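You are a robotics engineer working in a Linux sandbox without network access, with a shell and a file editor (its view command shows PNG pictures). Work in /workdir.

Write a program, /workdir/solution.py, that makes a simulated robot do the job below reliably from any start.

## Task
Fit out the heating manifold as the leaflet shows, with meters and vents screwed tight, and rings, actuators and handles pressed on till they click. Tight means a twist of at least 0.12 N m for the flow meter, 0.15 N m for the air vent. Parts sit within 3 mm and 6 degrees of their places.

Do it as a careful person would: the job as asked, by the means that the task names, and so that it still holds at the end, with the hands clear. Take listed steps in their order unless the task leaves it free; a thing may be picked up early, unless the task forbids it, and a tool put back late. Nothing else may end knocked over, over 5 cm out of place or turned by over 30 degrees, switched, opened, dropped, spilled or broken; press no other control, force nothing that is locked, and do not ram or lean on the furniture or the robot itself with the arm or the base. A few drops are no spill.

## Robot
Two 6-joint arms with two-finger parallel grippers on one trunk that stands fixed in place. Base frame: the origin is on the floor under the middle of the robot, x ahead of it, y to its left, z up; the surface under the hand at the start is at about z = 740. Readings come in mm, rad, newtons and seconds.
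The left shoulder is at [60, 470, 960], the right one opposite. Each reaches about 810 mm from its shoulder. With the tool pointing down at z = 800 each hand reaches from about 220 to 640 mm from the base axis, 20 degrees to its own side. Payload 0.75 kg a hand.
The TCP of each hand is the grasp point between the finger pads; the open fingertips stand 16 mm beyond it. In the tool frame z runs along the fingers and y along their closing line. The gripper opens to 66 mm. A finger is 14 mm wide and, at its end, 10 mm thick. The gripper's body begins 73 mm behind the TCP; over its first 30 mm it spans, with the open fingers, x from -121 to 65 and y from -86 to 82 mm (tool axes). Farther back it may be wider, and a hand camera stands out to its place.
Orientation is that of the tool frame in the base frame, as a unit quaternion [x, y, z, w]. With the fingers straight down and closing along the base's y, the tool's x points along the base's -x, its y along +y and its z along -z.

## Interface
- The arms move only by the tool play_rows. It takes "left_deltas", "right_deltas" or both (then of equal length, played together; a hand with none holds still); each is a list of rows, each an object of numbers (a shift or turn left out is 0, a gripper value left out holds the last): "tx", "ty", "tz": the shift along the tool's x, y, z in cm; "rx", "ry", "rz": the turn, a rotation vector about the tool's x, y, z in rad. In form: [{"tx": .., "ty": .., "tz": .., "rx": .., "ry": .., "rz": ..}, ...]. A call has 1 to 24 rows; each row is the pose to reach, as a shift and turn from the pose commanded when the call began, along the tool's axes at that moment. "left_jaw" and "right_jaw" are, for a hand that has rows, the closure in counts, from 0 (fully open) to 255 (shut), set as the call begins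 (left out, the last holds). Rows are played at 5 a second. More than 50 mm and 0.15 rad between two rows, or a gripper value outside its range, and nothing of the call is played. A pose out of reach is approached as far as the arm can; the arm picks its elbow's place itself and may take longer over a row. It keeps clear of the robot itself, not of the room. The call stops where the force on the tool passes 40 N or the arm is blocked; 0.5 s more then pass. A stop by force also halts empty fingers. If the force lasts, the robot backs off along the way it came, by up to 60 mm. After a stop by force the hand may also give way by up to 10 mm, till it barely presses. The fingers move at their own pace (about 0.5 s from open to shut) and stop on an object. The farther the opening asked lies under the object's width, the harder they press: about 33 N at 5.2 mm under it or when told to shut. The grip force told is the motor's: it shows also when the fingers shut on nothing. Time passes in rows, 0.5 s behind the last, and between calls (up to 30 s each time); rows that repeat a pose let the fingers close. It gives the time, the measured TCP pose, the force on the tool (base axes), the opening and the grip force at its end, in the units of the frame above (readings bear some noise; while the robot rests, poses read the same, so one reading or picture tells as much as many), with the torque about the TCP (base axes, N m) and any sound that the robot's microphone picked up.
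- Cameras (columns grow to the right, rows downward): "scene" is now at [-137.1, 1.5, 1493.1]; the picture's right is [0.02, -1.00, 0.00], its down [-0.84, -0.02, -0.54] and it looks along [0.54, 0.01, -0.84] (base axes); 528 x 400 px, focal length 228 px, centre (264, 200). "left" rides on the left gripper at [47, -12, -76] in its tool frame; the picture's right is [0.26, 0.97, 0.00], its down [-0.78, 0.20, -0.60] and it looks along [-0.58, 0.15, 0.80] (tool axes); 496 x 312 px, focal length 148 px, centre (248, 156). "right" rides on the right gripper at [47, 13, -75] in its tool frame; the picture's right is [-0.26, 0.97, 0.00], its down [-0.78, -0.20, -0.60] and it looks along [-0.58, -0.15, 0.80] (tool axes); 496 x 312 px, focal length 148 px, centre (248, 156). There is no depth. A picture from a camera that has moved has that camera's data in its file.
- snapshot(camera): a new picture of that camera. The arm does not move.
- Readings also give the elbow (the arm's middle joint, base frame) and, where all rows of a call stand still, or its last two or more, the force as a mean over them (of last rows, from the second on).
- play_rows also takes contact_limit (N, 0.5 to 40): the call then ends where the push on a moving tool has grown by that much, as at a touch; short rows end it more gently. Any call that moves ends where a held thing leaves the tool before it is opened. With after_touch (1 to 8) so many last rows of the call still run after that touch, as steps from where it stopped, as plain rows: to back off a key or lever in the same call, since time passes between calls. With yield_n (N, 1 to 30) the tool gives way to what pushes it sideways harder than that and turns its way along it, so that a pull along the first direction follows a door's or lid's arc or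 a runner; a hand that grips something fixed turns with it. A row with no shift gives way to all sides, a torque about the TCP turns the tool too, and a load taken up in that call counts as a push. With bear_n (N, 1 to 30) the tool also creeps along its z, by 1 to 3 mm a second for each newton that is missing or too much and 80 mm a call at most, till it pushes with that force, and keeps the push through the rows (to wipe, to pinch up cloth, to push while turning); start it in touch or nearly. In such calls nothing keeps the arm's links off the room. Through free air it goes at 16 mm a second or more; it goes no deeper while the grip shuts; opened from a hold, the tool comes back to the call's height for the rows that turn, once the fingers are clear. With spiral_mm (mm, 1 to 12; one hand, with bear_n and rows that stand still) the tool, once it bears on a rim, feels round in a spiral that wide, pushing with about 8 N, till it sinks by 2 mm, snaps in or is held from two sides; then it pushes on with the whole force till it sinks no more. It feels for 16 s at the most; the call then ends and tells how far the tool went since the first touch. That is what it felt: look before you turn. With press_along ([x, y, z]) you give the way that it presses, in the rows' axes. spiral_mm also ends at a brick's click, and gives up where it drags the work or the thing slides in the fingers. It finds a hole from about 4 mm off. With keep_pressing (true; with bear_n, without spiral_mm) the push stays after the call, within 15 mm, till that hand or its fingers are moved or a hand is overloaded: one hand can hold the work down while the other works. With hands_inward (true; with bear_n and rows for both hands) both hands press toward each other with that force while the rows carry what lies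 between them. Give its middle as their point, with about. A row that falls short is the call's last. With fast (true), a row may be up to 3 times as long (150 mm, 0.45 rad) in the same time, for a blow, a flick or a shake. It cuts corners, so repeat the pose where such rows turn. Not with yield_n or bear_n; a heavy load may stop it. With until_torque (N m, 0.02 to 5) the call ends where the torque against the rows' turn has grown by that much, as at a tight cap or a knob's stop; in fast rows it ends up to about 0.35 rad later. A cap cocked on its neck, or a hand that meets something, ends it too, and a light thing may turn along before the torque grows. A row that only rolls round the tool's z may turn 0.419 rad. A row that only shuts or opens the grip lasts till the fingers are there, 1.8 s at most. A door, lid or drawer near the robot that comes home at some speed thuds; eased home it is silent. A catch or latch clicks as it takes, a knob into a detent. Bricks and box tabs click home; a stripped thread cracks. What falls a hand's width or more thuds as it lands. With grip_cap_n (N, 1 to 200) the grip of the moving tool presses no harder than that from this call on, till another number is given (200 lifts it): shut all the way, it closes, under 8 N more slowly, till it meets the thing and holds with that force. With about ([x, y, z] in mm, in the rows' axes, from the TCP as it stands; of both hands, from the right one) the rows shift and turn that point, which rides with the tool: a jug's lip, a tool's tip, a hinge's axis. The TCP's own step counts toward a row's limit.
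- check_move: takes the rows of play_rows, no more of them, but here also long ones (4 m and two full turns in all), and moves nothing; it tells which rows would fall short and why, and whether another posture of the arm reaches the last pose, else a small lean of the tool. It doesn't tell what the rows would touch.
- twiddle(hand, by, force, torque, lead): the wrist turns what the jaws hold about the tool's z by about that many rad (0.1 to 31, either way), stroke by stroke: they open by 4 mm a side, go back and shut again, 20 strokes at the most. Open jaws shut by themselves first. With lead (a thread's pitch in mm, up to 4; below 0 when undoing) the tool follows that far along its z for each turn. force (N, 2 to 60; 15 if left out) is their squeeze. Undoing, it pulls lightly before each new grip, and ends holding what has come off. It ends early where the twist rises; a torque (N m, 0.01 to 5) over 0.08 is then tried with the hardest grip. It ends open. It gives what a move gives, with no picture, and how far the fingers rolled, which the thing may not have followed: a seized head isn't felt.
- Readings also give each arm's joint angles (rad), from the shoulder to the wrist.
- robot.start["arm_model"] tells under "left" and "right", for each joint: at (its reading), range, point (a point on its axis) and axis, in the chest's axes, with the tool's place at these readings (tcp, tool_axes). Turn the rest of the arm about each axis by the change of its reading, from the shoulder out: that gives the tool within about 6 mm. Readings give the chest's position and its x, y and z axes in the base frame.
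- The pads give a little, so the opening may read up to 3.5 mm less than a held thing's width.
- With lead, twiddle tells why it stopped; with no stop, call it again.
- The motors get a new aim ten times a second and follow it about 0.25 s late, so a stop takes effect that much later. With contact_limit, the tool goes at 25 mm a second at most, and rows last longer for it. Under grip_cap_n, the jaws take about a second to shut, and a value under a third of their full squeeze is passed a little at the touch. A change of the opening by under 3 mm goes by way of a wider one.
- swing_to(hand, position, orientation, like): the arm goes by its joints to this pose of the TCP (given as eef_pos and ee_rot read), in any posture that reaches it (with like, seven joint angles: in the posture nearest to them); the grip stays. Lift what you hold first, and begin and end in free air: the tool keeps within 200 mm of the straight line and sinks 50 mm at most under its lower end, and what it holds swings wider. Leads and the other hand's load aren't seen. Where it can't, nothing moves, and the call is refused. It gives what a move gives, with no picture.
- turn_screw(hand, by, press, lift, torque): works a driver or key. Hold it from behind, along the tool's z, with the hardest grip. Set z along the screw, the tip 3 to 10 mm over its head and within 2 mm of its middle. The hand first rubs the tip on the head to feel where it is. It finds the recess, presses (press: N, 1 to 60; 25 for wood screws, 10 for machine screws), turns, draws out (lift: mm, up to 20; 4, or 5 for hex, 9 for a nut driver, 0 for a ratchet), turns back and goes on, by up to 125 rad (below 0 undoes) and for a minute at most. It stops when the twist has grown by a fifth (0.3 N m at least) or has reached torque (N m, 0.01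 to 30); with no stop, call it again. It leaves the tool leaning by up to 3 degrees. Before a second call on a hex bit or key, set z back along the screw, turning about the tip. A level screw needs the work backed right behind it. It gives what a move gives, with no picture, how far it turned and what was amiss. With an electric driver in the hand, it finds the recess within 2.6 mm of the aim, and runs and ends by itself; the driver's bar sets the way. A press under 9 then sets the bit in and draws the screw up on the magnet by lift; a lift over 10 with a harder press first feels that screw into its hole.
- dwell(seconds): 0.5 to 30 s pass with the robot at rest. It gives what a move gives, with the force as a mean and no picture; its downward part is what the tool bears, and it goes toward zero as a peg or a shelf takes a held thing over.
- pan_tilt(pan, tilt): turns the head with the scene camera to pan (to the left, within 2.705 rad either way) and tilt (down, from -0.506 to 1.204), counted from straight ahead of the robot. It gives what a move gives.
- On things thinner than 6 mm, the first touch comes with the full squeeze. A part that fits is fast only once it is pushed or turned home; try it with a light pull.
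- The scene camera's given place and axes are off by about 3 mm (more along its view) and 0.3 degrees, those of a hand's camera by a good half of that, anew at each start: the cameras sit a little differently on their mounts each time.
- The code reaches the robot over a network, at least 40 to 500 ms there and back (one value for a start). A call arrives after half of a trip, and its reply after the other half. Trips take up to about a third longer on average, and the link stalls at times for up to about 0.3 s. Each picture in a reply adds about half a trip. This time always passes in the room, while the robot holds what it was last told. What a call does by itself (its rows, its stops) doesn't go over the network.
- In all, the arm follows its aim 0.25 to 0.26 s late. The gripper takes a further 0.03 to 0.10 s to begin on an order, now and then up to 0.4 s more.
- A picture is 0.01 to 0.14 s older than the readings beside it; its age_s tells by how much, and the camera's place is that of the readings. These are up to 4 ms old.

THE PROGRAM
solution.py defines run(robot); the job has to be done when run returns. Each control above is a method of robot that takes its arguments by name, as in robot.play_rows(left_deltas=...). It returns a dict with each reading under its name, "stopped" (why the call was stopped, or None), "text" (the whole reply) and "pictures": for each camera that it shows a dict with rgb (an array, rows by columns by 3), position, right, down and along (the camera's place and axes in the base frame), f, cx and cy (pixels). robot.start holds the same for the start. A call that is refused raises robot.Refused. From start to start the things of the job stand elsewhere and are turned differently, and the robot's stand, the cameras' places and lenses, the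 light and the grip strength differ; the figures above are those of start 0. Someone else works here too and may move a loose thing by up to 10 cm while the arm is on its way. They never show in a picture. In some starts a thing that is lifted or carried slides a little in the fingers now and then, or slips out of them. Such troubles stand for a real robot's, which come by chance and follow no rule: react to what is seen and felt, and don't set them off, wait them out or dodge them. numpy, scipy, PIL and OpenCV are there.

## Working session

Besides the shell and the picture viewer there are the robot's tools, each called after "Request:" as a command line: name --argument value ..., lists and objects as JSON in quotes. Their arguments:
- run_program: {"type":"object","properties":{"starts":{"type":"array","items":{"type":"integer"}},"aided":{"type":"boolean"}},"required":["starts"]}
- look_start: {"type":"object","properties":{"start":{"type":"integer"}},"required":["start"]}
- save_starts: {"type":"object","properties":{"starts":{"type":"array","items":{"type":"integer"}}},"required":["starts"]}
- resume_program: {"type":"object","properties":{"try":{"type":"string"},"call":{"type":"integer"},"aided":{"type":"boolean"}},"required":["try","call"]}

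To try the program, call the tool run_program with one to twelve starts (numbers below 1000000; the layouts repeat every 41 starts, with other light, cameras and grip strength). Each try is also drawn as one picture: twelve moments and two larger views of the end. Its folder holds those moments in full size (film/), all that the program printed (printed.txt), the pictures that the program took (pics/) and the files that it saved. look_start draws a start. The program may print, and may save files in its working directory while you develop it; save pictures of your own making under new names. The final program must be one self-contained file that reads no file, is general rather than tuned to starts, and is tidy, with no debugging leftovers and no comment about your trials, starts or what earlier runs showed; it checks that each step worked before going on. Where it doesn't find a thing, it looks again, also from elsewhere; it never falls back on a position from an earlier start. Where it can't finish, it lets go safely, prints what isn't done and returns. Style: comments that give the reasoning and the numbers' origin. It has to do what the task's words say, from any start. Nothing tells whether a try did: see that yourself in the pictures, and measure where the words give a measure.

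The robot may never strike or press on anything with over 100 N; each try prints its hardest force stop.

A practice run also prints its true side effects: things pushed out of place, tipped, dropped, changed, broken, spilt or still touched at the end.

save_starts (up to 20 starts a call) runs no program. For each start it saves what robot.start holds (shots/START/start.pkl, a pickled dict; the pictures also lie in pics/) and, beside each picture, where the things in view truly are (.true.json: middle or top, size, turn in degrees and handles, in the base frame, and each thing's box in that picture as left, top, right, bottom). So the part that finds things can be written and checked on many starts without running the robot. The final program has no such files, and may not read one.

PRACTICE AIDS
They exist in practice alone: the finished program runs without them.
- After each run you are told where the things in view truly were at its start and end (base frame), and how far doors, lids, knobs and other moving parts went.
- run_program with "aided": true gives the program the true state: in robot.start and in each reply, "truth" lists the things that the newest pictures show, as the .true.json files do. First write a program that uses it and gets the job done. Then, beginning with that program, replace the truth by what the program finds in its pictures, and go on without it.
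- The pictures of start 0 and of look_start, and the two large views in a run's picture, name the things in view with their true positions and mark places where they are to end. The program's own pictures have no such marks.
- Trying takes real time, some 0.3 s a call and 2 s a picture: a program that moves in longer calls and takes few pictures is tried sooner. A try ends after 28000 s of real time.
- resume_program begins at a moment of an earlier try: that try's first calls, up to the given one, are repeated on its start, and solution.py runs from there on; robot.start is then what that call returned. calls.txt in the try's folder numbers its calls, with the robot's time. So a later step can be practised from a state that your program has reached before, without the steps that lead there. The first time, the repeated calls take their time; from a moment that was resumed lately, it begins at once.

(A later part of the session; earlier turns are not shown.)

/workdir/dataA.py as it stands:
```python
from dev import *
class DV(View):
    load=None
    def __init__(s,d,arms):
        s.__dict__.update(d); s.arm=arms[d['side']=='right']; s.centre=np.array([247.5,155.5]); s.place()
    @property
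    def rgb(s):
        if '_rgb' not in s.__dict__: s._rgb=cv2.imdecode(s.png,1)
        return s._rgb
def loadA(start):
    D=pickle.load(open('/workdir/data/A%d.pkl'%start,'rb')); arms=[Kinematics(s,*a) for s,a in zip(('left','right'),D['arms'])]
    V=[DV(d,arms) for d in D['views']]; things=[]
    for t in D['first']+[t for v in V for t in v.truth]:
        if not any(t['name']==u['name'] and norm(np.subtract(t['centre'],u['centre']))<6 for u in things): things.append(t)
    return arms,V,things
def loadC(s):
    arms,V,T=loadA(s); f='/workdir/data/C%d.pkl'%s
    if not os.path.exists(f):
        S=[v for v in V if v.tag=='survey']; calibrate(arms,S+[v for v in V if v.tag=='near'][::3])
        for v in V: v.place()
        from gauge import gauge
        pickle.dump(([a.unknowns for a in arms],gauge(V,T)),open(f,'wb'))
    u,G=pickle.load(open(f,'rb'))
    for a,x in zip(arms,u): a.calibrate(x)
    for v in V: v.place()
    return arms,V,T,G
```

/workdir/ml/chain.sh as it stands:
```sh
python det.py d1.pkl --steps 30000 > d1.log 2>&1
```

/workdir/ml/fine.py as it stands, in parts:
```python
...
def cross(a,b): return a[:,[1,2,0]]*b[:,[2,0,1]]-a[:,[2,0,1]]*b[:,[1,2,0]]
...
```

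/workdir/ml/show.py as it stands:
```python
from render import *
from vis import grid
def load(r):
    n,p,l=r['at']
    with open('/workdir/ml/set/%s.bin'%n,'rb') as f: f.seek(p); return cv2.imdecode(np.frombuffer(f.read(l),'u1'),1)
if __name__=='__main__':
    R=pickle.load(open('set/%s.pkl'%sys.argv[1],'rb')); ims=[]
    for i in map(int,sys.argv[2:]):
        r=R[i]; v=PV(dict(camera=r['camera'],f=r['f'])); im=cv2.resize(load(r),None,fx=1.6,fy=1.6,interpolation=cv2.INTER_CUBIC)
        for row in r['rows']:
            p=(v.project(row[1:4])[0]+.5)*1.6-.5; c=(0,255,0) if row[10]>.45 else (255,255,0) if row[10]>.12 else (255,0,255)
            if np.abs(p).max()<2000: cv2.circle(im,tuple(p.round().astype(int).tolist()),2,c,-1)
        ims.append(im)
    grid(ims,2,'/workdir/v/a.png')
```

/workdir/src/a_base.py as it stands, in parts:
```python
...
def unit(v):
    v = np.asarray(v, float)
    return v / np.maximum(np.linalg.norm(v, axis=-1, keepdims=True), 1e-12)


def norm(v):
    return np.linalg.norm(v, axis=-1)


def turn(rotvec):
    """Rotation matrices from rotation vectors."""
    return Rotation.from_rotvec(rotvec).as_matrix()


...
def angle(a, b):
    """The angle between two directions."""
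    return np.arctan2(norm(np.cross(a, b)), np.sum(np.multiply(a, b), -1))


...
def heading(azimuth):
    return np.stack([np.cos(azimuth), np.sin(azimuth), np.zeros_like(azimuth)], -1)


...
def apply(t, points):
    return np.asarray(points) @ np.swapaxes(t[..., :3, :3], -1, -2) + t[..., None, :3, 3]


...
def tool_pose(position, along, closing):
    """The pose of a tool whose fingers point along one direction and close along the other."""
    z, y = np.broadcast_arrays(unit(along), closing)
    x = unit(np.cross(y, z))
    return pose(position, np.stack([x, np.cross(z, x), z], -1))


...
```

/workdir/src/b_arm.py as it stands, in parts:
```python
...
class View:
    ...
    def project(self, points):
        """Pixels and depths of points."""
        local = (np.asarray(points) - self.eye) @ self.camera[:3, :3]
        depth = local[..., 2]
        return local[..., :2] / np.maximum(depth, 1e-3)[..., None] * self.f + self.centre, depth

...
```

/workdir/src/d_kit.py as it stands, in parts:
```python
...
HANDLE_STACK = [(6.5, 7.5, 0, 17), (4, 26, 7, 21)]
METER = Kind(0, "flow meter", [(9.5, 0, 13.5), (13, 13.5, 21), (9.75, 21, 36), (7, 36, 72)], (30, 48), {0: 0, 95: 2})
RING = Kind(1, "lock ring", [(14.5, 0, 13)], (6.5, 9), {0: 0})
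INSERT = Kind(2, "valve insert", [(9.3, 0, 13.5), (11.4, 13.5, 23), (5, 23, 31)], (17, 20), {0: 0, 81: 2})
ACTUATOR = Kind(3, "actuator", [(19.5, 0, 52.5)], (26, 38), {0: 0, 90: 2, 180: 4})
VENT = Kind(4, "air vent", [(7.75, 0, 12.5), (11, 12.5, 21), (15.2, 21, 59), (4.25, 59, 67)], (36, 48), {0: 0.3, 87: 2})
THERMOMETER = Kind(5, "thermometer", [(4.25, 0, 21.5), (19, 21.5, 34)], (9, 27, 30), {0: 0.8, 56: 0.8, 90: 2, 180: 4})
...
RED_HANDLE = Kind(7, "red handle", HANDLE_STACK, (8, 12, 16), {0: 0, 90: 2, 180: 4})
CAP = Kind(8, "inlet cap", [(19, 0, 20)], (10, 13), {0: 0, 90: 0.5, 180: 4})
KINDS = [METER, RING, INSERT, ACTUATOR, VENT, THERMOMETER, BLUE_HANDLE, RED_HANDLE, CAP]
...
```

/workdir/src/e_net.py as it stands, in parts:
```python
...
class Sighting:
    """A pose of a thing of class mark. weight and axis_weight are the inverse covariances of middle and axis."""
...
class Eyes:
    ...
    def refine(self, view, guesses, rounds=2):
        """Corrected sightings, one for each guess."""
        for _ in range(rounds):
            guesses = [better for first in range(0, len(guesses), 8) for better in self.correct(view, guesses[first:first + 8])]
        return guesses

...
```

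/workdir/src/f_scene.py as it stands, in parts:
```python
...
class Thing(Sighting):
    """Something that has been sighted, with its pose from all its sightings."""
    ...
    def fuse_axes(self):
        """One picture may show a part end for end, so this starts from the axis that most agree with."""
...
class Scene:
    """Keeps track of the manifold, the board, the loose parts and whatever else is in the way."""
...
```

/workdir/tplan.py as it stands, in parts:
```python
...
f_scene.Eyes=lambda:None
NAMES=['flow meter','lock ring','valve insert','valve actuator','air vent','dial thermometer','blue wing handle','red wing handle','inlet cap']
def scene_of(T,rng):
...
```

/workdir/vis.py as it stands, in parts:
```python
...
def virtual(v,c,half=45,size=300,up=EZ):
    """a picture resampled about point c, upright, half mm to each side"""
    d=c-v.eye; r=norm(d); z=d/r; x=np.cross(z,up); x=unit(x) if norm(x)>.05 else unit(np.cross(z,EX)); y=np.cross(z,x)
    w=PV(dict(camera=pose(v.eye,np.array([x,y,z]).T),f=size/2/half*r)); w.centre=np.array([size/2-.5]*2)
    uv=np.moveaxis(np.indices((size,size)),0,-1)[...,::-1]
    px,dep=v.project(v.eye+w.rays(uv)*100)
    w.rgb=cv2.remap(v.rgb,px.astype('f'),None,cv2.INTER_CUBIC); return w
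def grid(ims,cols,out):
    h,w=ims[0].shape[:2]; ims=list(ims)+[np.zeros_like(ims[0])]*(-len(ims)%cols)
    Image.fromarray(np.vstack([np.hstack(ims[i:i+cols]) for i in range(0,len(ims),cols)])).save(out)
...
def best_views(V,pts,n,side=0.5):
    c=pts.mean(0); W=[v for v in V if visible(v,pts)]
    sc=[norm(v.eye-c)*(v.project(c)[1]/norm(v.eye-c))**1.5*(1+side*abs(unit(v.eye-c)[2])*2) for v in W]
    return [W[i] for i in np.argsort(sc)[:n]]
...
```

```bash
cd /workdir; cat > t17.py <<'E'
from dataA import *
from vis import *
NAMES=['flow meter','lock ring','valve insert','valve actuator','air vent','dial thermometer','blue wing handle','red wing handle','inlet cap']
ims=[]
for s in range(100,126):
    arms,V,T,G=loadC(s)
    for t in T:
        if t['name'] in NAMES and t['tilt']>8 and ('meter' in t['name'] or 'handle' in t['name'] or 'vent' in t['name'] or t['tilt']>170):
            c=apply(G,[t['centre']])[0]; W=best_views(V,np.array([c+[20,20,0],c-[20,20,0]]),1,0)
            if not W: continue
            im=virtual(W[0],c,55,220,up=EX).rgb.copy(); cv2.putText(im,'%d %s %d'%(s,t['name'].split()[-1],t['tilt']),(2,12),0,.45,(255,0,255),1); ims.append(im)
print(len(ims)); grid(ims,7,'v/odd.png')
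E
python t17.py
```

```text
28
```

View /workdir/v/odd.png

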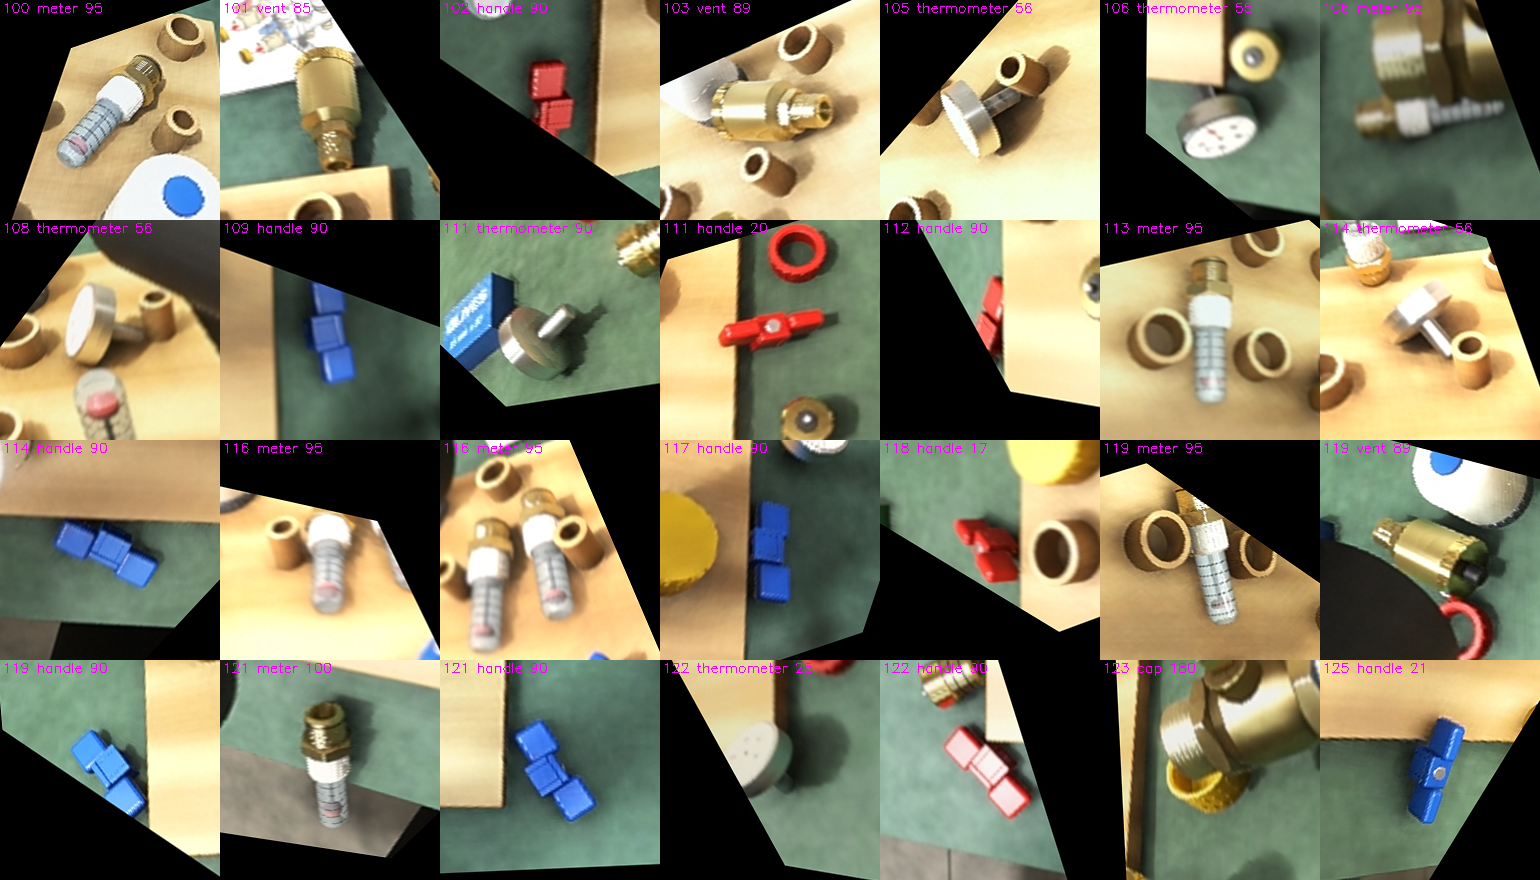

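```bash
cd /workdir; cat ml/gen.py; ls -la ml/set | head -20; ls ml/set | wc -l
```

```text
"""makes training pictures: real views with drawn parts added, and 3D labels"""
from render import *
import glob
SLEEVES=[('sl',x,y) for x in(36,-32) for y in(134,76.5,19)]+[('sm',104,-76),('sm',104,-139.5),('ss',36,-55),('ss',36,-129)]
def man_things(F,skip=()):
    """F: manifold frame (u,v,h). returns solids [(key,T,label)]"""
    out=[]
    for j,(vv,h) in enumerate(((-48,60),(48,80))):
        for key,u,name in [('vp' if j==0 else 'mp',u,'port') for u in(-50,0,50)]+[('ap',100,'port'),('we',-100,'well'),('st',-153,'stem')]:
            L=size(key)[0]; out.append((key,F@pose([u,vv,h+L/2]),None if (j,u) in skip else (K[name],apply(F,[[u,vv,h+L]])[0],(j,u))))
        out.append(('bar',F@frame([-32,vv,h],EX),None))
        if (j,-194) not in skip: out.append((None,None,(K['inlet'],apply(F,[[-194,vv,h]])[0],(j,-194))))
        out.append((None,None,(K['plug'],apply(F,[[127,vv,h]])[0],None)))
    return out
def seats(j_u=None):
    S=[(0,(1,u),[u,48,136]) for u in(-50,0,50)]+[(1,(1,u),[u,48,128]) for u in(-50,0,50)]+[(2,(0,u),[u,-48,96]) for u in(-50,0,50)]+[(3,(0,u),[u,-48,112]) for u in(-50,0,50)]
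    for k,u,h in((4,100,114),(5,-100,98),(6,-153,101),(8,-187,60)): S+=[(k+(j if k==6 else 0),(j,-194 if k==8 else u),[u,96*j-48,h+20*j]) for j in(0,1)]
    return S
def masks():
    f='/workdir/ml/masks.pkl'
    if os.path.exists(f): return pickle.load(open(f,'rb'))
    A={}
    for s in range(100,118):
        for v in loadC(s)[1]:
            if v.tag=='near':
                o=min((8,13.5,19,22,29.5,37.5,45,55,66),key=lambda o:abs(o-v.opening)); a=A.setdefault((v.side,o),[0,0]); a[0]=a[0]+(v.rgb.max(2)<75).astype('f'); a[1]+=1
    M={k:cv2.morphologyEx((a[0]/a[1]>.6).astype('u1'),cv2.MORPH_OPEN,np.ones((3,3)))>0 for k,a in A.items()}; pickle.dump(M,open(f,'wb')); return M
MASKS=masks()
def finger_depth(v):
    m=MASKS[min((k for k in MASKS if k[0]==v.side),key=lambda k:abs(k[1]-v.opening))]; D=np.full((312,496),np.inf,F32); C=inverse(v.tool)@v.camera
    r=(grid_rays(v,(slice(0,312),slice(0,496)),1)[0].reshape(312,496,3)[m])@v.tool[:3,:3].astype(F32); d=np.full(len(r),95,F32); o=C[:3,3].astype(F32)
    for t in np.arange(110,10,-2.5):
        x,y,z=(o+F32(t)*r).T; d[(z<17)&(np.abs(x)<8+.36*(16-z))&(np.abs(y)>v.opening/2)&(np.abs(y)<v.opening/2+32)]=t
    D[m]=d; return D
def box_depth(v,T,half,rays):
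    o=((v.eye-T[:3,3])@T[:3,:3]).astype(F32); d=rays@T[:3,:3].astype(F32); h=np.array(half,F32)
    with np.errstate(all='ignore'): a,b=(-h-o)/d,(h-o)/d
    t0=np.minimum(a,b).max(1); return np.where((np.maximum(a,b).min(1)>t0)&(t0>0),t0,np.inf).reshape(312,496)
def lab(k,c,T=None,known=True,site=None,w=1.,arrow=None):
    a=np.full(3,np.nan); l=np.full(3,np.nan)
    if T is not None and known:
        if k==1: l=T[:3,2]
        else: a=T[:3,2]
        if k in(6,7): l=T[:3,0]
    if arrow is not None: a=arrow
    return dict(k=k,c=np.array(c,float),a=a,l=l,site=site,w=w,own=None)
def part_pose(t,G,fix=None):
    k=K[t['name']]; c=apply(G,[t['centre']])[0]
    if t['tilt']<=1 or t['tilt']>=179:
        for z in(740,754):
            if abs(c[2]-LEN[k]/2-z)<.9: c[2]=z+LEN[k]/2
        return pose(c,G[:3,:3]@turn([0,0,t['yaw']*DEG])@turn([np.pi*(t['tilt']>90),0,0])),True
    if fix is not None: return pose(c,fix),True
    return pose(c,G[:3,:3]@turn([0,0,t['yaw']*DEG])@turn([t['tilt']*DEG,0,0])),False
def static_scene(T,G,fixes={}):
    get=lambda n:[t for t in T if t['name']==n]; B=G@pose(np.array(get('manifold kit board')[0]['centre'])*[1,1,0]+[-.5,0,0])
    F=B@pose([0,-437,740],turn([0,0,-np.pi/2])); solids=[]; extra=[]
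    for t in T:
        if t['name'] in K:
            P,known=part_pose(t,G,fixes.get(tuple(t['centre']))); solids.append((K[t['name']],P,lab(K[t['name']],P[:3,3],P,known)))
        elif 'pack' in t['name']: solids.append((None,None,lab(K['pack'],apply(G,[t['centre']])[0])))
        elif t['name']=='manifold leaflet':
            a=t['yaw']*DEG; e,b=heading(np.array(a)),heading(np.array(a+np.pi/2))
            for sg in(-1,1): solids.append((None,None,lab(K['corner'],apply(G,[np.array(t['centre'])*[1,1,0]+e*210*sg-b*96.5+740*EZ])[0],arrow=G[:3,:3]@e*-sg,w=.3)))
    for key,x,y in SLEEVES:
        L=size(key)[0]; solids.append((key,B@pose([x,y,754+L/2]),lab(K['sleeve'],apply(B,[[x,y,754+L]])[0])))
    for key,P,l in man_things(F): solids.append((key,P,l and lab(l[0],l[1],site=l[2])))
    return B,F,solids
def own_of_point(v,c,r):
    px,d=v.project(c); rr=r*v.f/max(d,1)
    if d<5 or not(-rr<px[0]<495+rr and -rr<px[1]<311+rr): return None
    lo=np.maximum(px-rr,0).astype(int); hi=np.minimum(px+rr+1,[496,312]).astype(int); w=(slice(lo[1],hi[1]),slice(lo[0],hi[0]))
    return w,np.full((hi[1]-lo[1],hi[0]-lo[0]),norm(c-v.eye)-(12 if r<20 else 35),F32)
def scene_depth(v,B,solids):
    rays=grid_rays(v,(slice(0,312),slice(0,496)),1)[0]; D=np.minimum(finger_depth(v),box_depth(v,B@pose([0,0,747]),(132.5,170,7),rays)); L=[]
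    for key,P,l in solids:
        o=depth_of(v,key,P) if key is not None and norm(P[:3,3]-v.eye)<650 else None
        if o: D[o[0]]=np.minimum(D[o[0]],o[1])
        if l:
            l=dict(l); l['own']=o if l['k']<9 else own_of_point(v,l['c'],{K['pack']:22,K['plug']:17,K['inlet']:16}.get(l['k'],9))
            if l['own'] and l['k'] in(K['plug'],K['inlet']): l['own']=(l['own'][0],l['own'][1]-15)
            if l['own']: L.append(l)
    return D,L
def finish(v,D,L,occupied=()):
    rows=[]
    for l in L:
        if l['site'] in occupied and l['k']>8: continue
        w,o=l['own']; m=np.isfinite(o)
        if m.sum()<4: continue
        vis=(D[w][m]>o[m]-2.5).mean(); px,d=v.project(l['c']); edge=min(px[0],495-px[0],px[1],311-px[1])*d/v.f if d>1 else -99
        vis*=np.clip(.55+edge/25,0,1); rows.append([l['k'],*l['c'],*l['a'],*l['l'],vis,l['w']])
    return np.array(rows,F32).reshape(-1,12)
REST={0:(95,),1:(90,),2:(81,),3:(90,180),4:(85,89),5:(56,56,90,180),6:(90,90,180),7:(90,90,180),8:(90,180,180)}
def random_pose(k,rng):
    u=rng.random(); t=0 if u<.2 else rng.choice(REST[k])+rng.normal(0,3) if u<.65 else rng.uniform(0,55) if u<.82 else np.arccos(rng.uniform(-1,1))/DEG
    sp=rng.uniform(0,7) if k not in(6,7) or u>.75 else rng.normal(0,.05)
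    return turn([0,0,rng.uniform(0,7)])@turn([t*DEG,0,0])@turn([0,0,sp])
def low_point(k,R):
    if k in(6,7): p=np.array([[x,y,z] for x,yy,zs in((7.5,6.5,(-10.5,6.5)),(-7.5,6.5,(-10.5,6.5)),(26,4,(-3.5,10.5)),(-26,4,(-3.5,10.5))) for y in(yy,-yy) for z in zs]); return (p@R[2]).min()
    p=np.array(PROF[k]); return ((p[:,1]-LEN[k]/2)*R[2,2]-p[:,0]*np.sqrt(max(1-R[2,2]**2,0))).min()
def axis_pts(k,P): return P[:3,3]+np.linspace(-1,1,5)[:,None]*(P[:3,0]*21 if k in(6,7) else P[:3,2]*max(LEN[k]/2-9,0))
RAD={0:10,1:14,2:11,3:19,4:14,5:17,6:8,7:8,8:18,'sl':13,'sm':12,'ss':8}
GRIPS={0:((13.8,(48,68)),(19,(24,34))),1:((29,(5,8)),),2:((22,(15,22)),),3:((38,(20,47)),),4:((30,(32,57)),),5:((37.5,(26,30)),(8.5,(6,14))),6:((13,(7,13)),(52,(10,15))),7:((13,(7,13)),(52,(10,15))),8:((37.5,(8,14)),)}
def shadow(v,img,D,k,P,floor,light,rng):
    s=np.zeros((156,248),F32)
    for d,pw in zip(light.dirs[:2],(1,.6)):
        m=np.zeros((156,248),'u1')
        for c in axis_pts(k,P):
            q=c-d*(c[2]-floor)/d[2]; px,z=v.project(q+RAD[k]*heading(np.linspace(0,6.3,10)))
            if (z>10).all(): cv2.fillConvexPoly(m,np.clip(px/2,-999,999).astype('i'),1)
        s+=m*F32(pw)
    return s
def compose(v,D,L,B,F,solids,rng,hand=True,mount=True,count=7):
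    img,white=prep(v); D=D.copy(); L=list(L); light=Light(rng,white); g=v.rgb[...,1].astype(F32); new=[]; occ=set()
    sharpness=np.abs(cv2.Laplacian(g,-1)).mean()/max(np.abs(cv2.Laplacian(cv2.GaussianBlur(g,(0,0),1.5),-1)).mean(),1e-3); blur=float(np.clip(1.35-.16*sharpness,.3,1.1))*rng.uniform(.8,1.2); sharp=rng.uniform(0,.9)*(blur<.7)
    taken=[(axis_pts(key,P) if key in LEN else P[None,:3,3],RAD[key]) for key,P,l in solids if key in RAD]; Fi,Bi=inverse(F),inverse(B)
    for _ in range(count*5):
        if len(new)>=count: break
        r=v.rays(rng.uniform([20,10],[476,300]))
        if r[2]>-.45: continue
        c=v.eye+r*(755-v.eye[2])/r[2]; m=apply(Fi,c[None])[0]; b=apply(Bi,c[None])[0]
        if norm(c-v.eye)>380 or not(-190<b[0]<200 and -330<b[1]<290) or (m[0]>-215 and abs(m[1])<105) or (b[0]>150 and b[1]<0): continue
        k=rng.choice(9,p=np.array([1.2,1,1.4,.9,1.2,1.4,.9,.9,1.3])/10.2); R=random_pose(k,rng); floor=754 if abs(b[0])<138 and abs(b[1])<175 else 740; c[2]=floor-low_point(k,R); P=pose(c,R); a=axis_pts(k,P)
        if any(norm(a[:,None]-p[None]).min()<RAD[k]+r for p,r in taken): continue
        taken.append((a,RAD[k])); new.append((k,P,floor))
    if new:
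        s=sum(shadow(v,img,D,k,P,f,light,rng) for k,P,f in new); s=cv2.resize(cv2.GaussianBlur(np.minimum(s,1.4),(0,0),rng.uniform(.6,2.2)),(496,312)); img*=(1-rng.uniform(.1,.38)*s)[...,None]
    if mount and rng.random()<.75:
        stage=rng.integers(1,26); S=seats()
        for i,(k,site,c) in enumerate(S):
            if i<stage and rng.random()<.93 and not(k==2 and stage>i+3):
                if k==1 and site not in occ: continue
                R=turn([0,-np.pi/2,0]) if k==8 else turn([0,0,rng.uniform(0,7)*(k not in(6,7))]); up=rng.uniform(0,7)*(rng.random()<.25); R=turn(rng.normal(0,.01+.01*up,3))@R
                new.append((k,F@pose(c+up*R[:,2],R),740)); occ.add(site)
    if hand:
        opts=[(k,w,s) for k in GRIPS for w,s in GRIPS[k] if abs(w-v.opening)<3.1]
        if opts and rng.random()<.93:
            k,w,s=opts[rng.integers(len(opts))]; phi=rng.normal(0,.1) if rng.random()<.4 else rng.uniform(-1.4,1.4) if rng.random()<.8 else rng.uniform(-3.14,3.14)
            if k==5 and w<10: phi=np.pi+rng.uniform(-1.4,1.4)
            R=turn([rng.normal(0,.02),0,0])@turn([0,phi+np.pi,0])@turn([0,0,rng.uniform(0,7) if k not in(6,7) else np.pi/2*(w>40)]); P=v.tool@pose(np.array([rng.normal(0,2.5),0,rng.uniform(-3,13)])-R[:,2]*(rng.uniform(*s)-LEN[k]/2),R); new.append((k,P,740))
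    new.sort(key=lambda n:-norm(n[1][:3,3]-v.eye)+30*(n[0]==1)*0); before=img.copy()
    for k,P,floor in new:
        o=draw(v,img,D,k,P,light,rng,blur,floor,sharp)
        if o: l=lab(k,P[:3,3],P); l['own']=o; l['w']=1.001; L.append(l)
    img+=(np.abs(img-before).max(2,keepdims=True)>.01)*rng.standard_normal(img.shape,F32)*F32(rng.uniform(.002,.015))
    return np.clip(img*255+.5,0,255).astype('u1'),finish(v,D,L,occ)
def record(v,rgb,rows,B):
    return dict(jpg=cv2.imencode('.jpg',rgb,[cv2.IMWRITE_JPEG_QUALITY,96,cv2.IMWRITE_JPEG_SAMPLING_FACTOR,cv2.IMWRITE_JPEG_SAMPLING_FACTOR_444])[1],camera=v.camera,f=v.f,rows=rows,board=B[:3,3])
def make(s,reps=3):
    arms,V,T,G=loadC(s); rng=np.random.default_rng(s); f='/workdir/data/X%d.pkl'%s; fixes={}
    if os.path.exists(f): G,fixes=pickle.load(open(f,'rb'))
    B,F,solids=static_scene(T,G,fixes); out=[]
    for v in V:
        D,L=scene_depth(v,B,solids); out.append(record(v,v.rgb,finish(v,D,L),B))
        for r in range(reps if v.tag=='near' else 2): out.append(record(v,*compose(v,D,L,B,F,solids,rng),B))
        if v.tag=='near' and v.opening<56 and abs(v.opening-45)>2:
            for r in range(4): out.append(record(v,*compose(v,D,L,B,F,solids,rng,count=2*(r%2),mount=r%2),B))
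        del v._rgb,v.soft
    store('S%d'%s,out)
def store(name,out):
    os.makedirs('/workdir/ml/set',exist_ok=True); pos=0
    with open('/workdir/ml/set/%s.bin'%name,'wb') as f:
        for r in out: j=r.pop('jpg').tobytes(); f.write(j); r['at']=(name,pos,len(j)); pos+=len(j)
    pickle.dump(out,open('/workdir/ml/set/%s.pkl'%name,'wb'))
if __name__=='__main__':
    for s in sys.argv[1:]: t=time.time(); make(int(s)); print(s,time.time()-t,flush=True)
total 1282772
drwxr-xr-x 2 agent agent     4096 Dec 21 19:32 .
drwxr-xr-x 3 agent agent     4096 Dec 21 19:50 ..
-rw-r--r-- 1 agent agent 57839112 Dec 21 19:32 S100.bin
-rw-r--r-- 1 agent agent  1220996 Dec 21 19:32 S100.pkl
-rw-r--r-- 1 agent agent 47539285 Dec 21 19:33 S101.bin
-rw-r--r-- 1 agent agent  1097934 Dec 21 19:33 S101.pkl
-rw-r--r-- 1 agent agent 54969032 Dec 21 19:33 S102.bin
-rw-r--r-- 1 agent agent  1165722 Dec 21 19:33 S102.pkl
-rw-r--r-- 1 agent agent 50892716 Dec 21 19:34 S103.bin
-rw-r--r-- 1 agent agent  1121241 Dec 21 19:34 S103.pkl
-rw-r--r-- 1 agent agent 53042493 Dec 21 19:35 S104.bin
-rw-r--r-- 1 agent agent  1178488 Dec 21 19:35 S104.pkl
-rw-r--r-- 1 agent agent 51531321 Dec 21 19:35 S105.bin
-rw-r--r-- 1 agent agent  1226337 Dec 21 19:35 S105.pkl
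-rw-r--r-- 1 agent agent 46998369 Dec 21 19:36 S106.bin
-rw-r--r-- 1 agent agent  1156290 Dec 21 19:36 S106.pkl
-rw-r--r-- 1 agent agent 48913412 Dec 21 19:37 S107.bin
-rw-r--r-- 1 agent agent  1179178 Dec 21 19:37 S107.pkl
-rw-r--r-- 1 agent agent 48112126 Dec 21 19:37 S108.bin
52
```

```bash
cd /workdir; cat ml/fine.py ml/common.py; cat ml/chain.sh
```

```text
"""the net that corrects a guessed pose"""
from common import *
ZOOM=np.array([.76,1.6,1.5,.88,.8,1.15,1.02,1.02,1.25,1.3,1.5,1.5,1.0,1.0,1.3,.6,.7]); N=64; NK=17
SPEC=((4,32,48,2,9),(2,56,64,2,9),(2,48,96,1,9),(4,144,192,2,1),(1,14,0,0,1)); NCOND=NK*3+4
CW=np.array([1.3,1,1.3,.9,1.2,1.4,1.,1.,1.3,.5,.9,1.,1.2,.5,.07,.04,.4])
def cross(a,b): return a[:,[1,2,0]]*b[:,[2,0,1]]-a[:,[2,0,1]]*b[:,[1,2,0]]
def dot(a,b): return (a*b).sum(1,keepdims=True)
def rot(a,r): t=np.sqrt(dot(r,r))+1e-9; k=r/t; return a*np.cos(t)+cross(k,a)*np.sin(t)+k*dot(k,a)*(1-np.cos(t))
def canon(k,eye,c,a,w,flip):
    """chart axes (n,3,3 columns), distance and condition"""
    z=unit(c-eye); rg=norm(c-eye); hd=((k==6)|(k==7))[:,None]
    a=np.where((k==1)[:,None]&(dot(a,z)>0),-a,a); y=np.where(hd,cross(z,w),-(a-z*dot(a,z))); y=unit(y+1e-6*cross(z,np.array([[.3,.5,.8]]))); y=np.where(dot(y,a)>0,-y,y); x=cross(y,z)*flip[:,None]
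    w=np.where(dot(w,x)<0,-w,w); A=np.stack([x,y,z],2); la=np.einsum('ni,nij->nj',a,A); lw=np.einsum('ni,nij->nj',w,A)*hd
    cond=np.zeros((len(k),NCOND),F32); i=np.arange(len(k)); cond[i,k]=1; cond[i,NK+k]=la[:,1]; cond[i,2*NK+k]=la[:,2]; cond[:,-4]=la[:,0]; cond[:,-3]=lw[:,0]; cond[:,-2]=lw[:,2]; cond[:,-1]=100/rg-.6
    return A,rg*ZOOM[k],cond,la,lw
def weights(rows,rg):
    k=rows[:,0].astype(int); return CW[k]*(rows[:,10]>.35)*(rg<450)*np.where(rg>300,.25,1)*np.where((rg<125)&(k<9),3.5,1)*np.where(rows[:,11]>1.5,rows[:,11],1)*((k>8)|(rows[:,4]==rows[:,4])|(rows[:,7]==rows[:,7]))
def samples(r,rgb,rng,n,aug=True,level=None):
    rows=r['rows'].astype(float); eye=r['camera'][:3,3]; d=rows[:,1:4]-eye; RG=norm(d); w=weights(rows,RG)
    if w.sum()==0: return []
    n=min(n,int(w.sum()*1.2)+2); i=rng.choice(len(w),n,p=w/w.sum()); k=rows[i,0].astype(int); c=rows[i,1:4]; a=rows[i,4:7]; l=rows[i,7:10]; rg=RG[i]; z=unit(d[i]); hd=(k==6)|(k==7)
    a=np.where((k==1)[:,None],l,a); a=np.where(((k>8)&(k<16))[:,None],EZ,a); a=np.where(((k==12)|(k==13))[:,None],r.get('bar',-EY),a); w=np.where(hd[:,None],l,EX)
    u=rng.random(n) if level is None else np.full(n,level); lv=(u>.5).astype(int)+(u>.82); land=(k>8)&(k<16)
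    e=rng.normal(size=(n,3))*(np.array([1.1,2.6,4.5])[lv]/np.minimum(ZOOM[k],1.2))[:,None]; c0=eye+unit(c+e-eye)*(rg*np.exp(rng.normal(size=n)*np.array([.02,.05,.09])[lv]))[:,None]
    t=rng.normal(size=(n,3))*np.where(land,.03,np.array([.055,.17,.42])[lv])[:,None]; wild=(u>.93)&~land&(k<16); t[wild]=unit(t[wild])*rng.uniform(.5,3.14,(wild.sum(),1)); t=np.where((wild&hd)[:,None],w*rng.uniform(-3.14,3.14,(n,1))+.25*t/3,t); a0,w0=rot(a,t),rot(w,t)
    seen=np.ones(n); neg=np.flatnonzero(rng.random(n)<(.16 if level is None else 0))
    for j in neg:
        m=rng.random(); k[j]=kk=rng.integers(NK) if m<.8 else k[j]
        if m>.4: zz=unit(np.r_[(rng.uniform([0,0],[496,312])-[247.5,155.5])/r['f'],1])@r['camera'][:3,:3].T if m<.8 else unit(z[j]+rng.normal(size=3)*22/rg[j]); c0[j]=eye+zz*(np.clip((eye[2]-rng.uniform(750,860))/max(-zz[2],.3),80,450) if m<.8 and m>.45 else rng.uniform(75,110) if m<.45 else rg[j])
        same=(rows[:,0]==kk)&(rows[:,10]>.05); zz=unit(c0[j]-eye); bad=same.any() and (norm(d[same]-(d[same]@zz)[:,None]*zz)<14/min(ZOOM[kk],1)).any()
        b=c0[j]-r['board']; seen[j]=-1 if bad or (kk>14 and not -520<b[1]<400) else 0; a0[j]=EZ if rng.random()<.5 or 8<kk<16 else unit(rng.normal(size=3)); w0[j]=unit(np.cross(a0[j],rng.normal(size=3)))
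    A,dist,cond,la,lw=canon(k,eye,c0,a0,w0,rng.choice([-1,1],n)); loc=lambda v:np.einsum('ni,nij->nj',v,A); l=loc(z); ta,tw=loc(a),loc(w)
    ta=np.where((k==1)[:,None]&(dot(ta,la)<0),-ta,ta); tw=np.where(dot(tw,lw)<0,-tw,tw); T=np.zeros((n,13),F32); T[:,0]=seen; T[:,1:3]=2*dist[:,None]*l[:,:2]/np.maximum(1+l[:,2:],.01)/4; T[:,3]=np.log(rg/norm(c0-eye))*12; T[:,4:7]=(ta-la)*4; T[:,7:10]=(tw-lw)*4*hd[:,None]
    T[:,10]=k; T[:,11]=np.where(k>8,2,rows[i,11]!=float(F32(1.001))); T[:,12]=rg
    return [(colour(chart_image(rgb,r['camera'],r['f'],A[j],dist[j],N),rng,aug),cond[j],T[j]) for j in range(n) if seen[j]>=0]
# outputs: 0 seen, 1:3 shift (4 px), 3 log range (1/12), 4:7 axis (1/4), 7:10 wing (1/4), 10:14 log spreads (shift, range, axis across, axis along)
GROUPS=((slice(1,3),.06,1.),(slice(3,4),.04,.8),(slice(4,6),.03,.8),(slice(6,7),.04,.6))
def loss(o,T,S):
    o=o.reshape(len(T),-1); g=np.zeros_like(o); seen=T[:,0]; p=1/(1+np.exp(-np.clip(o[:,0],-20,20))); g[:,0]=(p-seen)*np.where(seen>0,1,3)*3; k=T[:,10]; part=((k<9)|(k==16))*seen; e=o[:,:10]-T[:,:10]; E=[]
    S['fn']+=((p<.5)*seen).sum(); S['fp']+=((p>.5)*(1-seen)).sum(); S['pos']+=seen.sum(); S['neg']+=(1-seen).sum()+1e-9
    for j,(sl,fl,w) in enumerate(GROUPS):
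        m=(seen if j<2 else part)*np.where(k>13,.4,1); d=np.sqrt((e[:,sl]**2).sum(1)+(fl*.5)**2); sg=np.exp(np.clip(o[:,10+j]-1.5,-6,2)); wt=m*w/(sg+fl)**.7; g[:,sl]=e[:,sl]*(wt/d)[:,None]; g[:,10+j]=m*np.clip(1-d/sg,-3,1)*.35; E.append(d)
        if j==2: d=np.sqrt((e[:,7:10]**2).sum(1)+.0004); g[:,7:10]=e[:,7:10]*(wt*((k==6)|(k==7))/d)[:,None]
    S.setdefault('E',[]).append(np.c_[T[:,10:13],E[0]*4/ZOOM[k.astype(int)],E[1]/12*100,E[2]/4*57,E[3]/4*57][seen>0])
    return g.reshape(len(T),1,1,-1)
def fmt(S):
    E=np.vstack(S['E']); o='fn %.3f fp %.3f'%(S['fn']/S['pos'],S['fp']/S['neg'])
    for tag,m in(('R',E[:,1]==1),('S',(E[:,1]==0)&(E[:,2]>125)),('H',(E[:,1]<2)&(E[:,2]<125)),('M',(E[:,1]==2)&(E[:,0]<14))): o+=' |%s %.2f %.1f%%'%(tag,*np.median(E[m,3:5],0))+(' %.1f %.1f'%tuple(np.median(E[m,5:],0)) if tag!='M' else '')
    return o
def batch(b): return (np.stack([c[j] for c in b]) for j in range(3))
if __name__=='__main__':
    A=args(batch=64,every=1000); R,Rv=sets(A.val); pw=np.array([A.runw if r['at'][0][0]=='R' else 1. for r in R]); pw/=pw.sum(); rng=np.random.default_rng(0); val=[]
    for r in [Rv[i] for i in rng.integers(len(Rv),size=400)]: val+=[(np.round((c[0]+1.8)*255/4).astype('u1'),*c[1:]) for c in samples(r,load(r),rng,5,False,.6)]
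    def make_step(rng):
        buf=[]; order=[]
        def one(P,G,S):
            for _ in range(A.batch//16):
                while len(buf)<500:
                    if not order: order.extend(rng.choice(len(R),2000,p=pw))
                    r=R[order.pop()]; buf.extend(samples(r,load(r),rng,12))
                b=[]
                for j in rng.integers(480,size=16): buf[j],buf[-1]=buf[-1],buf[j]; b.append(buf.pop())
                x,c,T=batch(b); keep=[]; net.backward(P,keep,c,loss(net.forward(P,x,c,keep),T,S),G)
        return one
    def report(P,S):
        Sv=defaultdict(float); Sv['neg']=1
        for j in range(0,len(val),16): x,c,T=batch(val[j:j+16]); loss(net.forward(P,colour(x,0,False),c),T,Sv)
        return fmt(S)+'  VAL '+fmt(Sv)[18:]
    print(len(R),'pictures'); fit(A,pickle.load(open(A.init,'rb')) if A.init else net.init(SPEC,NCOND,rng),make_step,report)
import os; os.environ['OMP_NUM_THREADS']=os.environ['OPENBLAS_NUM_THREADS']='1'
from show import *
import net,glob,multiprocessing as mp
from collections import defaultdict
cv2.setNumThreads(1)
_g={}
def chart_image(rgb,cam,f,axes,dist,n):
    if n not in _g: a=np.arange(n,dtype=F32)-F32((n-1)/2); u,v=np.meshgrid(a,a); _g[n]=np.stack([u.ravel(),v.ravel(),np.ones(n*n,F32),(u*u+v*v).ravel()])
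    M=((cam[:3,:3].T@axes)[:,[0,1,2,2]]*[1/dist,1/dist,1,-1/(4*dist*dist)]).astype(F32); r=M@_g[n]; z=F32(f)/np.maximum(r[2],F32(.05))
    return cv2.remap(rgb,(r[0]*z+F32(247.5)).reshape(n,n),(r[1]*z+F32(155.5)).reshape(n,n),cv2.INTER_LINEAR)
_r=np.random.default_rng(5); LUTS=[(np.clip((np.arange(256)[:,None]/255)**np.exp(_r.normal(0,.1))*np.exp(_r.normal(0,.12)+_r.normal(0,.03,3)),0,1)*4-1.8).reshape(256,1,3).astype(F32) for _ in range(500)]
SATS=[(s*np.eye(3)+(1-s)/3).astype(F32) for s in np.exp(_r.normal(0,.13,50))]
def colour(im,rng,aug=True):
    if not aug: return im.astype(F32)*F32(4/255)-F32(1.8)
    u=rng.random(4)
    if u[0]<.1: im=cv2.GaussianBlur(im,(0,0),.5+6*u[0])
    x=cv2.LUT(im,LUTS[int(u[1]*500)]); return cv2.transform(x,SATS[int(u[3]*50)]) if u[2]<.4 else x
def ns(G):
    X=G/(np.linalg.norm(G)+1e-9); t=X.shape[0]>X.shape[1]; X=X.T if t else X
    for _ in range(5): A=X@X.T; X=3.4445*X+(-4.775*A+2.0315*A@A)@X
    return X.T if t else X
def views(buf,P0):
    a=np.frombuffer(buf,F32); o=0; out=[]
    for l in P0:
        out.append([])
        for p in l: out[-1].append(a[o:o+p.size].reshape(p.shape)); o+=p.size
    return out
def sets(val):
    R,Rv=[],[]
    for f in sorted(glob.glob('/workdir/ml/set/*.pkl')): (Rv if os.path.basename(f)[:-4] in val.split(',') else R).extend(pickle.load(open(f,'rb')))
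    return R,Rv
def args(**d):
    import argparse; ap=argparse.ArgumentParser(); ap.add_argument('out'); ap.add_argument('--init')
    for k,v in dict(dict(steps=2000,lr=2e-3,wd=.03,every=500,val='S116,S117',runw=1.,warm=150),**d).items(): ap.add_argument('--'+k,type=type(v),default=v)
    return ap.parse_args()
def fit(A,P0,make_step,report,tie=None):
    """make_step(rng) gives a function that adds one batch's gradient"""
    n=sum(p.size for l in P0 for p in l); print(n,'weights',flush=True); ctx=mp.get_context('fork'); pb=ctx.RawArray('f',n); gb=[ctx.RawArray('f',n) for _ in range(2)]; bar=ctx.Barrier(2); P=views(pb,P0); GG=[views(g,P0) for g in gb]
    for l,m in zip(P,P0):
        for p,q in zip(l,m): p[...]=q
    def worker(me):
        one=make_step(np.random.default_rng([me,int(time.time())])); S=defaultdict(float); t0=time.time(); mine=[(i,j) for i in range(len(P)) for j in range(len(P[i])) if i%2==me]
        M={k:np.zeros_like(P[k[0]][k[1]]) for k in mine}; V={k:np.zeros_like(M[k]) for k in mine}; flat=np.frombuffer(gb[me],F32)
        for step in range(1,A.steps+1):
            flat[:]=0; one(P,GG[me],S); bar.wait(); lr=A.lr*min(step/A.warm,1,(1-step/(A.steps+1))/.8+.003)
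            for i,j in mine:
                g=GG[0][i][j]+GG[1][i][j]; p=P[i][j]; m=M[i,j]; v=V[i,j]
                if not np.isfinite(g).all(): continue
                if tie: g=tie(i,j,g)
                if j!=1 and i<len(P)-1: m*=F32(.95); m+=g; p*=F32(1-lr*A.wd); p-=F32(lr*.2*np.sqrt(max(g.shape)))*ns(g+F32(.95)*m)
                else: m+=F32(.1)*(g-m); v+=F32(.005)*(g*g-v); p-=F32(lr*(1.5 if j==1 else .3))*m/(np.sqrt(v/F32(1-.995**step))+F32(1e-3))
                if tie and step%50==0: p[...]=tie(i,j,p)
            bar.wait()
            if me==0 and (step%A.every==0 or step==A.steps): print(step,int(time.time()-t0),report(P,S),flush=True); S.clear(); pickle.dump([[p.copy() for p in l] for l in P],open(A.out,'wb'))
    ctx.Process(target=worker,args=(1,),daemon=True).start(); worker(0)
python det.py d1.pkl --steps 30000 > d1.log 2>&1
```

```bash
cd /workdir; cp ml/f1.pkl ml/F.pkl; cp ml/f1.pkl ml/D.pkl; cat > fixes.py <<'E'
"""axes of the tilted real parts, from the refiner over many views"""
import os; os.environ['OMP_NUM_THREADS']=os.environ['OPENBLAS_NUM_THREADS']='1'
from dataA import *
from vis import *
from f_scene import *
NAMES=['flow meter','lock ring','valve insert','valve actuator','air vent','dial thermometer','blue wing handle','red wing handle','inlet cap']
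def resolve(eyes,V,k,c,tilt,yaw):
    W=best_views(V,np.array([c+[8,8,0],c-[8,8,0]]),7,0); az=np.arange(0,360,45)*DEG; S=[]
    if k in(6,7): starts=[(turn(heading(np.array(yaw*DEG+np.pi/2*j))*tilt*DEG*sg)@EZ,turn(heading(np.array(yaw*DEG+np.pi/2*j))*tilt*DEG*sg)@heading(np.array(yaw*DEG))) for j in(0,1) for sg in(-1,1)]
    else: starts=[(heading(a)*np.sin(tilt*DEG)+EZ*np.cos(tilt*DEG),EY) for a in az]
    for v in W:
        r=eyes.refine(v,[Sighting(k,c,a,w) for a,w in starts],3); r=[s for s in r if s.seen>.5 and norm(np.cross(s.middle-c,unit(c-v.eye)))<5]
        if r: S.append(min(r,key=lambda s:s.blur))
    if not S: return None
    sc=Scene.__new__(Scene); t=Thing.__new__(Thing); t.mark=k; t.kind=KINDS[k]; t.sightings=S; t.wing=EY; t.fuse_axes()
    return t,S,W
if __name__=='__main__':
    eyes=Eyes(); ims=[]; out={}
    for s in range(100,126):
        arms,V,T,G=loadC(s); fx={}
        for t in T:
            if t['name'] in NAMES and 1<t['tilt']<179:
                k=NAMES.index(t['name']); c=apply(G,[t['centre']])[0]; r=resolve(eyes,V,k,c,t['tilt'],t['yaw'])
                if r is None: print(s,t['name'],'none'); continue
                th,S,W=r; tilt=t['tilt'] if k!=1 else min(t['tilt'],180-t['tilt'])
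                a=unit(th.axis*[1,1,0])*np.sin(tilt*DEG)+EZ*np.cos(tilt*DEG); w=th.wing if k in(6,7) else np.cross(EZ,a); P=tool_pose(c,a,w)
                errs=[min(angle(x.axis,a),angle(-x.axis,a) if k==1 else 9)/DEG for x in S]
                if t['tilt']>8: print(s,t['name'],t['tilt'],'got %.0f'%(angle(th.axis,EZ)/DEG),'errs',np.round(errs),'off',np.round([norm(np.cross(x.middle-c,unit(c-v.eye))) for x,v in zip(S,W)],1),flush=True)
                fx[tuple(t['centre'])]=(P,errs)
                if t['tilt']>8:
                    w=virtual(W[0],c,50,150,up=EX); im=w.rgb.copy()
                    for sol in apply(P,KINDS[k].solids): cv2.polylines(im,[cv2.convexHull(np.round(w.project(sol)[0]).astype('i'))],True,(255,0,255),1)
                    cv2.putText(im,'%d %d'%(s,t['tilt']),(2,12),0,.45,(0,255,255),1); ims.append(im)
        out[s]=fx
    pickle.dump(out,open('data/fixes.pkl','wb')); grid(ims,10,'v/odd.png')
E
time python fixes.py
```

```text
100 flow meter 95 got 74 errs [ 14.  22.  38.  29.  19.  14. 141.] off [1.3 1.3 3.1 1.8 0.5 1.1 0.9]
100 lock ring 40 got 37 errs [ 5.  2.  1.  2. 20.  4.  2.] off [0.3 0.3 0.9 0.6 1.  1.2 0.5]
101 valve actuator 90 got 75 errs [ 13.  23. 105.   8.  15.  26. 175.] off [1.5 1.7 2.8 1.3 1.  2.1 2.5]
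101 air vent 85 got 32 errs [132.  48.  66.  52.  59.  63.  42.] off [1.7 3.  3.9 3.9 3.9 3.9 3.9]
102 red wing handle 90 got 93 errs [ 99.   6. 149.  17. 155.   5. 100.] off [0.6 0.4 2.7 0.4 2.4 0.5 0.6]
103 inlet cap 34 got 31 errs [4. 8. 1. 6. 3. 7. 4.] off [0.8 0.5 1.  0.9 1.1 1.1 0.8]
103 air vent 89 got 82 errs [ 26.   8.  35.  80.  10.   6. 173.] off [1.7 1.4 1.9 1.1 4.6 2.4 2.1]
105 valve insert 81 got 76 errs [ 7.  5.  7. 10. 13. 10.  0.] off [2.8 2.6 1.7 2.4 0.6 2.2 2.9]
105 dial thermometer 56 got 49 errs [10. 14.  4.  1. 13.  6.  9.] off [0.5 0.7 0.4 1.3 1.9 2.1 1.1]
105 lock ring 49 got 46 errs [ 2.  4.  3.  3. 15.  2.  2.] off [0.9 0.4 0.4 0.6 0.8 0.8 0.8]
106 dial thermometer 55 got 51 errs [ 3.  8. 12.  1.  2. 64.  3.] off [0.7 2.  4.4 1.5 2.4 3.7 1.3]
106 flow meter 95 got 60 errs [41. 38. 27. 24. 46. 26.] off [ 0.3  0.9  3.1  0.9 18.6  3.2]
107 lock ring 39 got 37 errs [ 3.  2.  1.  3.  2.  2. 22.] off [1.  1.3 0.9 0.5 1.5 1.  3.3]
108 dial thermometer 56 got 51 errs [ 6.  5.  6.  8.  8. 14.  3.] off [1.  0.9 1.8 3.  4.5 1.1 1.2]
109 lock ring 45 got 43 errs [ 4.  2. 10.  1.  2.  2.  3.] off [1.9 1.  0.6 0.6 1.1 0.8 1.1]
109 blue wing handle 90 got 90 errs [79. 22. 68.  9. 18.  6. 71.] off [2.3 0.9 1.4 3.2 3.7 1.9 1.8]
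110 lock ring 41 got 38 errs [35.  4.  5.  3.  3.  3.  4.] off [1.7 1.4 0.2 1.  0.2 0.1 0.4]
111 valve insert 81 got 79 errs [ 3.  2.  1.  6. 13.  5.  5.] off [0.4 0.4 1.3 0.5 0.7 0.2 1.3]
111 dial thermometer 90 got 70 errs [18. 27. 18. 54. 41. 17. 51.] off [3.2 2.9 2.2 3.4 3.2 2.6 2.8]
111 red wing handle 20 got 18 errs [17. 13.  4.  2.  4.  6. 41.] off [1.  1.1 0.9 0.4 1.8 0.8 4.4]
112 inlet cap 28 got 25 errs [5. 4. 5. 8. 1. 1. 8.] off [1.1 1.3 1.1 1.  1.7 1.  1.7]
112 lock ring 41 got 39 errs [5. 1. 2. 3. 4. 2. 7.] off [0.4 0.7 0.8 0.1 0.5 0.7 1.7]
112 red wing handle 90 got 51 errs [65. 28. 74. 88. 40. 79. 52.] off [1.7 0.5 0.6 1.  0.7 2.1 1.8]
113 valve insert 81 got 77 errs [ 5. 11.  7.  1.  2.  7.  1.] off [1.9 0.9 1.6 1.6 0.4 1.4 0.8]
113 lock ring 48 got 45 errs [ 3.  3. 18.  5.  2.  3.] off [0.4 0.2 0.9 0.6 0.9 2.9]
113 flow meter 95 got 93 errs [26.  2.  2. 59.  2.  3. 38.] off [0.5 1.3 0.3 0.6 2.  1.3 1.9]
114 dial thermometer 56 got 53 errs [17.  3. 53.  7.  1.  1.  1.] off [2.  1.  3.9 1.5 1.9 1.7 1.9]
114 inlet cap 25 got 23 errs [1. 1. 8. 5. 2. 4. 0.] off [0.2 0.5 0.3 0.6 0.4 0.3 1. ]
114 blue wing handle 90 got 39 errs [141.  85. 123.  19.  47.  76.  43.] off [4.7 1.4 1.1 1.1 2.  1.6 2.9]
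115 valve insert 81 got 79 errs [159.   5.   1.  10.   6.   4.   2.] off [0.3 1.4 0.8 1.2 1.2 1.  1.2]
115 valve insert 81 got 76 errs [11.  3.  2.  9.  5.  7.  1.] off [0.2 0.7 0.9 0.6 0.7 0.8 0.9]
115 inlet cap 27 got 25 errs [1. 5. 2. 2. 2. 2. 2.] off [0.9 1.  0.9 0.5 0.3 0.9 1. ]
115 lock ring 41 got 37 errs [4. 6. 4. 1. 9. 3. 3.] off [0.2 0.9 0.4 0.7 2.5 0.4 0.2]
116 valve insert 81 got 78 errs [10.  3.  1.  3.  3.  3.  2.] off [0.6 0.7 0.7 1.1 0.4 0.  1.5]
116 inlet cap 25 got 19 errs [ 3.  4.  4. 12.  2. 14. 12.] off [0.2 0.9 0.5 0.7 0.3 0.4 1.8]
116 flow meter 95 got 92 errs [ 8.  1.  9.  6.  2. 10.  1.] off [0.9 0.5 0.6 1.8 2.4 2.  2.4]
116 flow meter 95 got 96 errs [ 4.  5. 32. 25.  5.  6. 24.] off [3.1 1.4 1.6 2.7 1.9 1.4 0.2]
117 blue wing handle 90 got 60 errs [ 32. 109.  56. 109.  27.  49.  28.] off [0.1 0.6 1.6 1.2 0.8 1.4 1. ]
118 red wing handle 17 got 18 errs [ 6.  6. 10. 11.  3.  9.  4.] off [1.5 1.  2.  1.8 1.6 1.8 1. ]
119 lock ring 40 got 38 errs [2. 3. 4. 2. 3. 4. 1.] off [0.4 0.4 0.3 0.1 0.7 0.5 0.6]
119 flow meter 95 got 87 errs [ 19.   7.   3.  14.  16. 125.  13.] off [3.7 2.1 2.1 1.1 1.1 1.8 1.3]
119 air vent 89 got 86 errs [ 2. 12.  5. 13.  3. 91.  6.] off [0.9 1.  1.4 1.2 1.3 2.3 1. ]
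119 blue wing handle 90 got 28 errs [122.  51. 159.  86. 162.  81. 104.] off [1.3 1.7 1.4 2.3 2.  0.6 1.1]
121 flow meter 100 got 50 errs [60. 34. 24. 52. 54. 24. 46.] off [4.4 0.5 1.3 0.6 0.5 1.8 1. ]
121 blue wing handle 90 got 87 errs [ 1. 43.  1. 46. 73.  1. 36.] off [2.8 1.6 2.1 1.4 4.  2.  1.4]
122 valve insert 81 got 79 errs [ 7.  4. 17.  2.  4. 12.  6.] off [0.7 0.2 1.2 0.7 0.7 1.4 0.4]
122 dial thermometer 25 got 20 errs [ 7.  4.  6. 14.  3.  4. 15.] off [2.  1.1 0.2 2.3 0.4 1.4 3.4]
122 red wing handle 90 got 38 errs [ 52. 136.  36. 142.  95. 109.  45.] off [1.2 0.2 0.7 0.6 0.9 0.4 1.6]
124 valve insert 81 got 79 errs [2. 7. 2. 9. 4. 6. 8.] off [0.3 0.7 0.4 0.7 1.  0.5 0.9]
125 blue wing handle 21 got 15 errs [ 5. 12. 21.  9.  3.  8.  6.] off [1.6 1.3 1.6 2.9 0.9 2.2 1.4]
real	0m31.754s
user	0m24.177s
sys	0m0.166s
```

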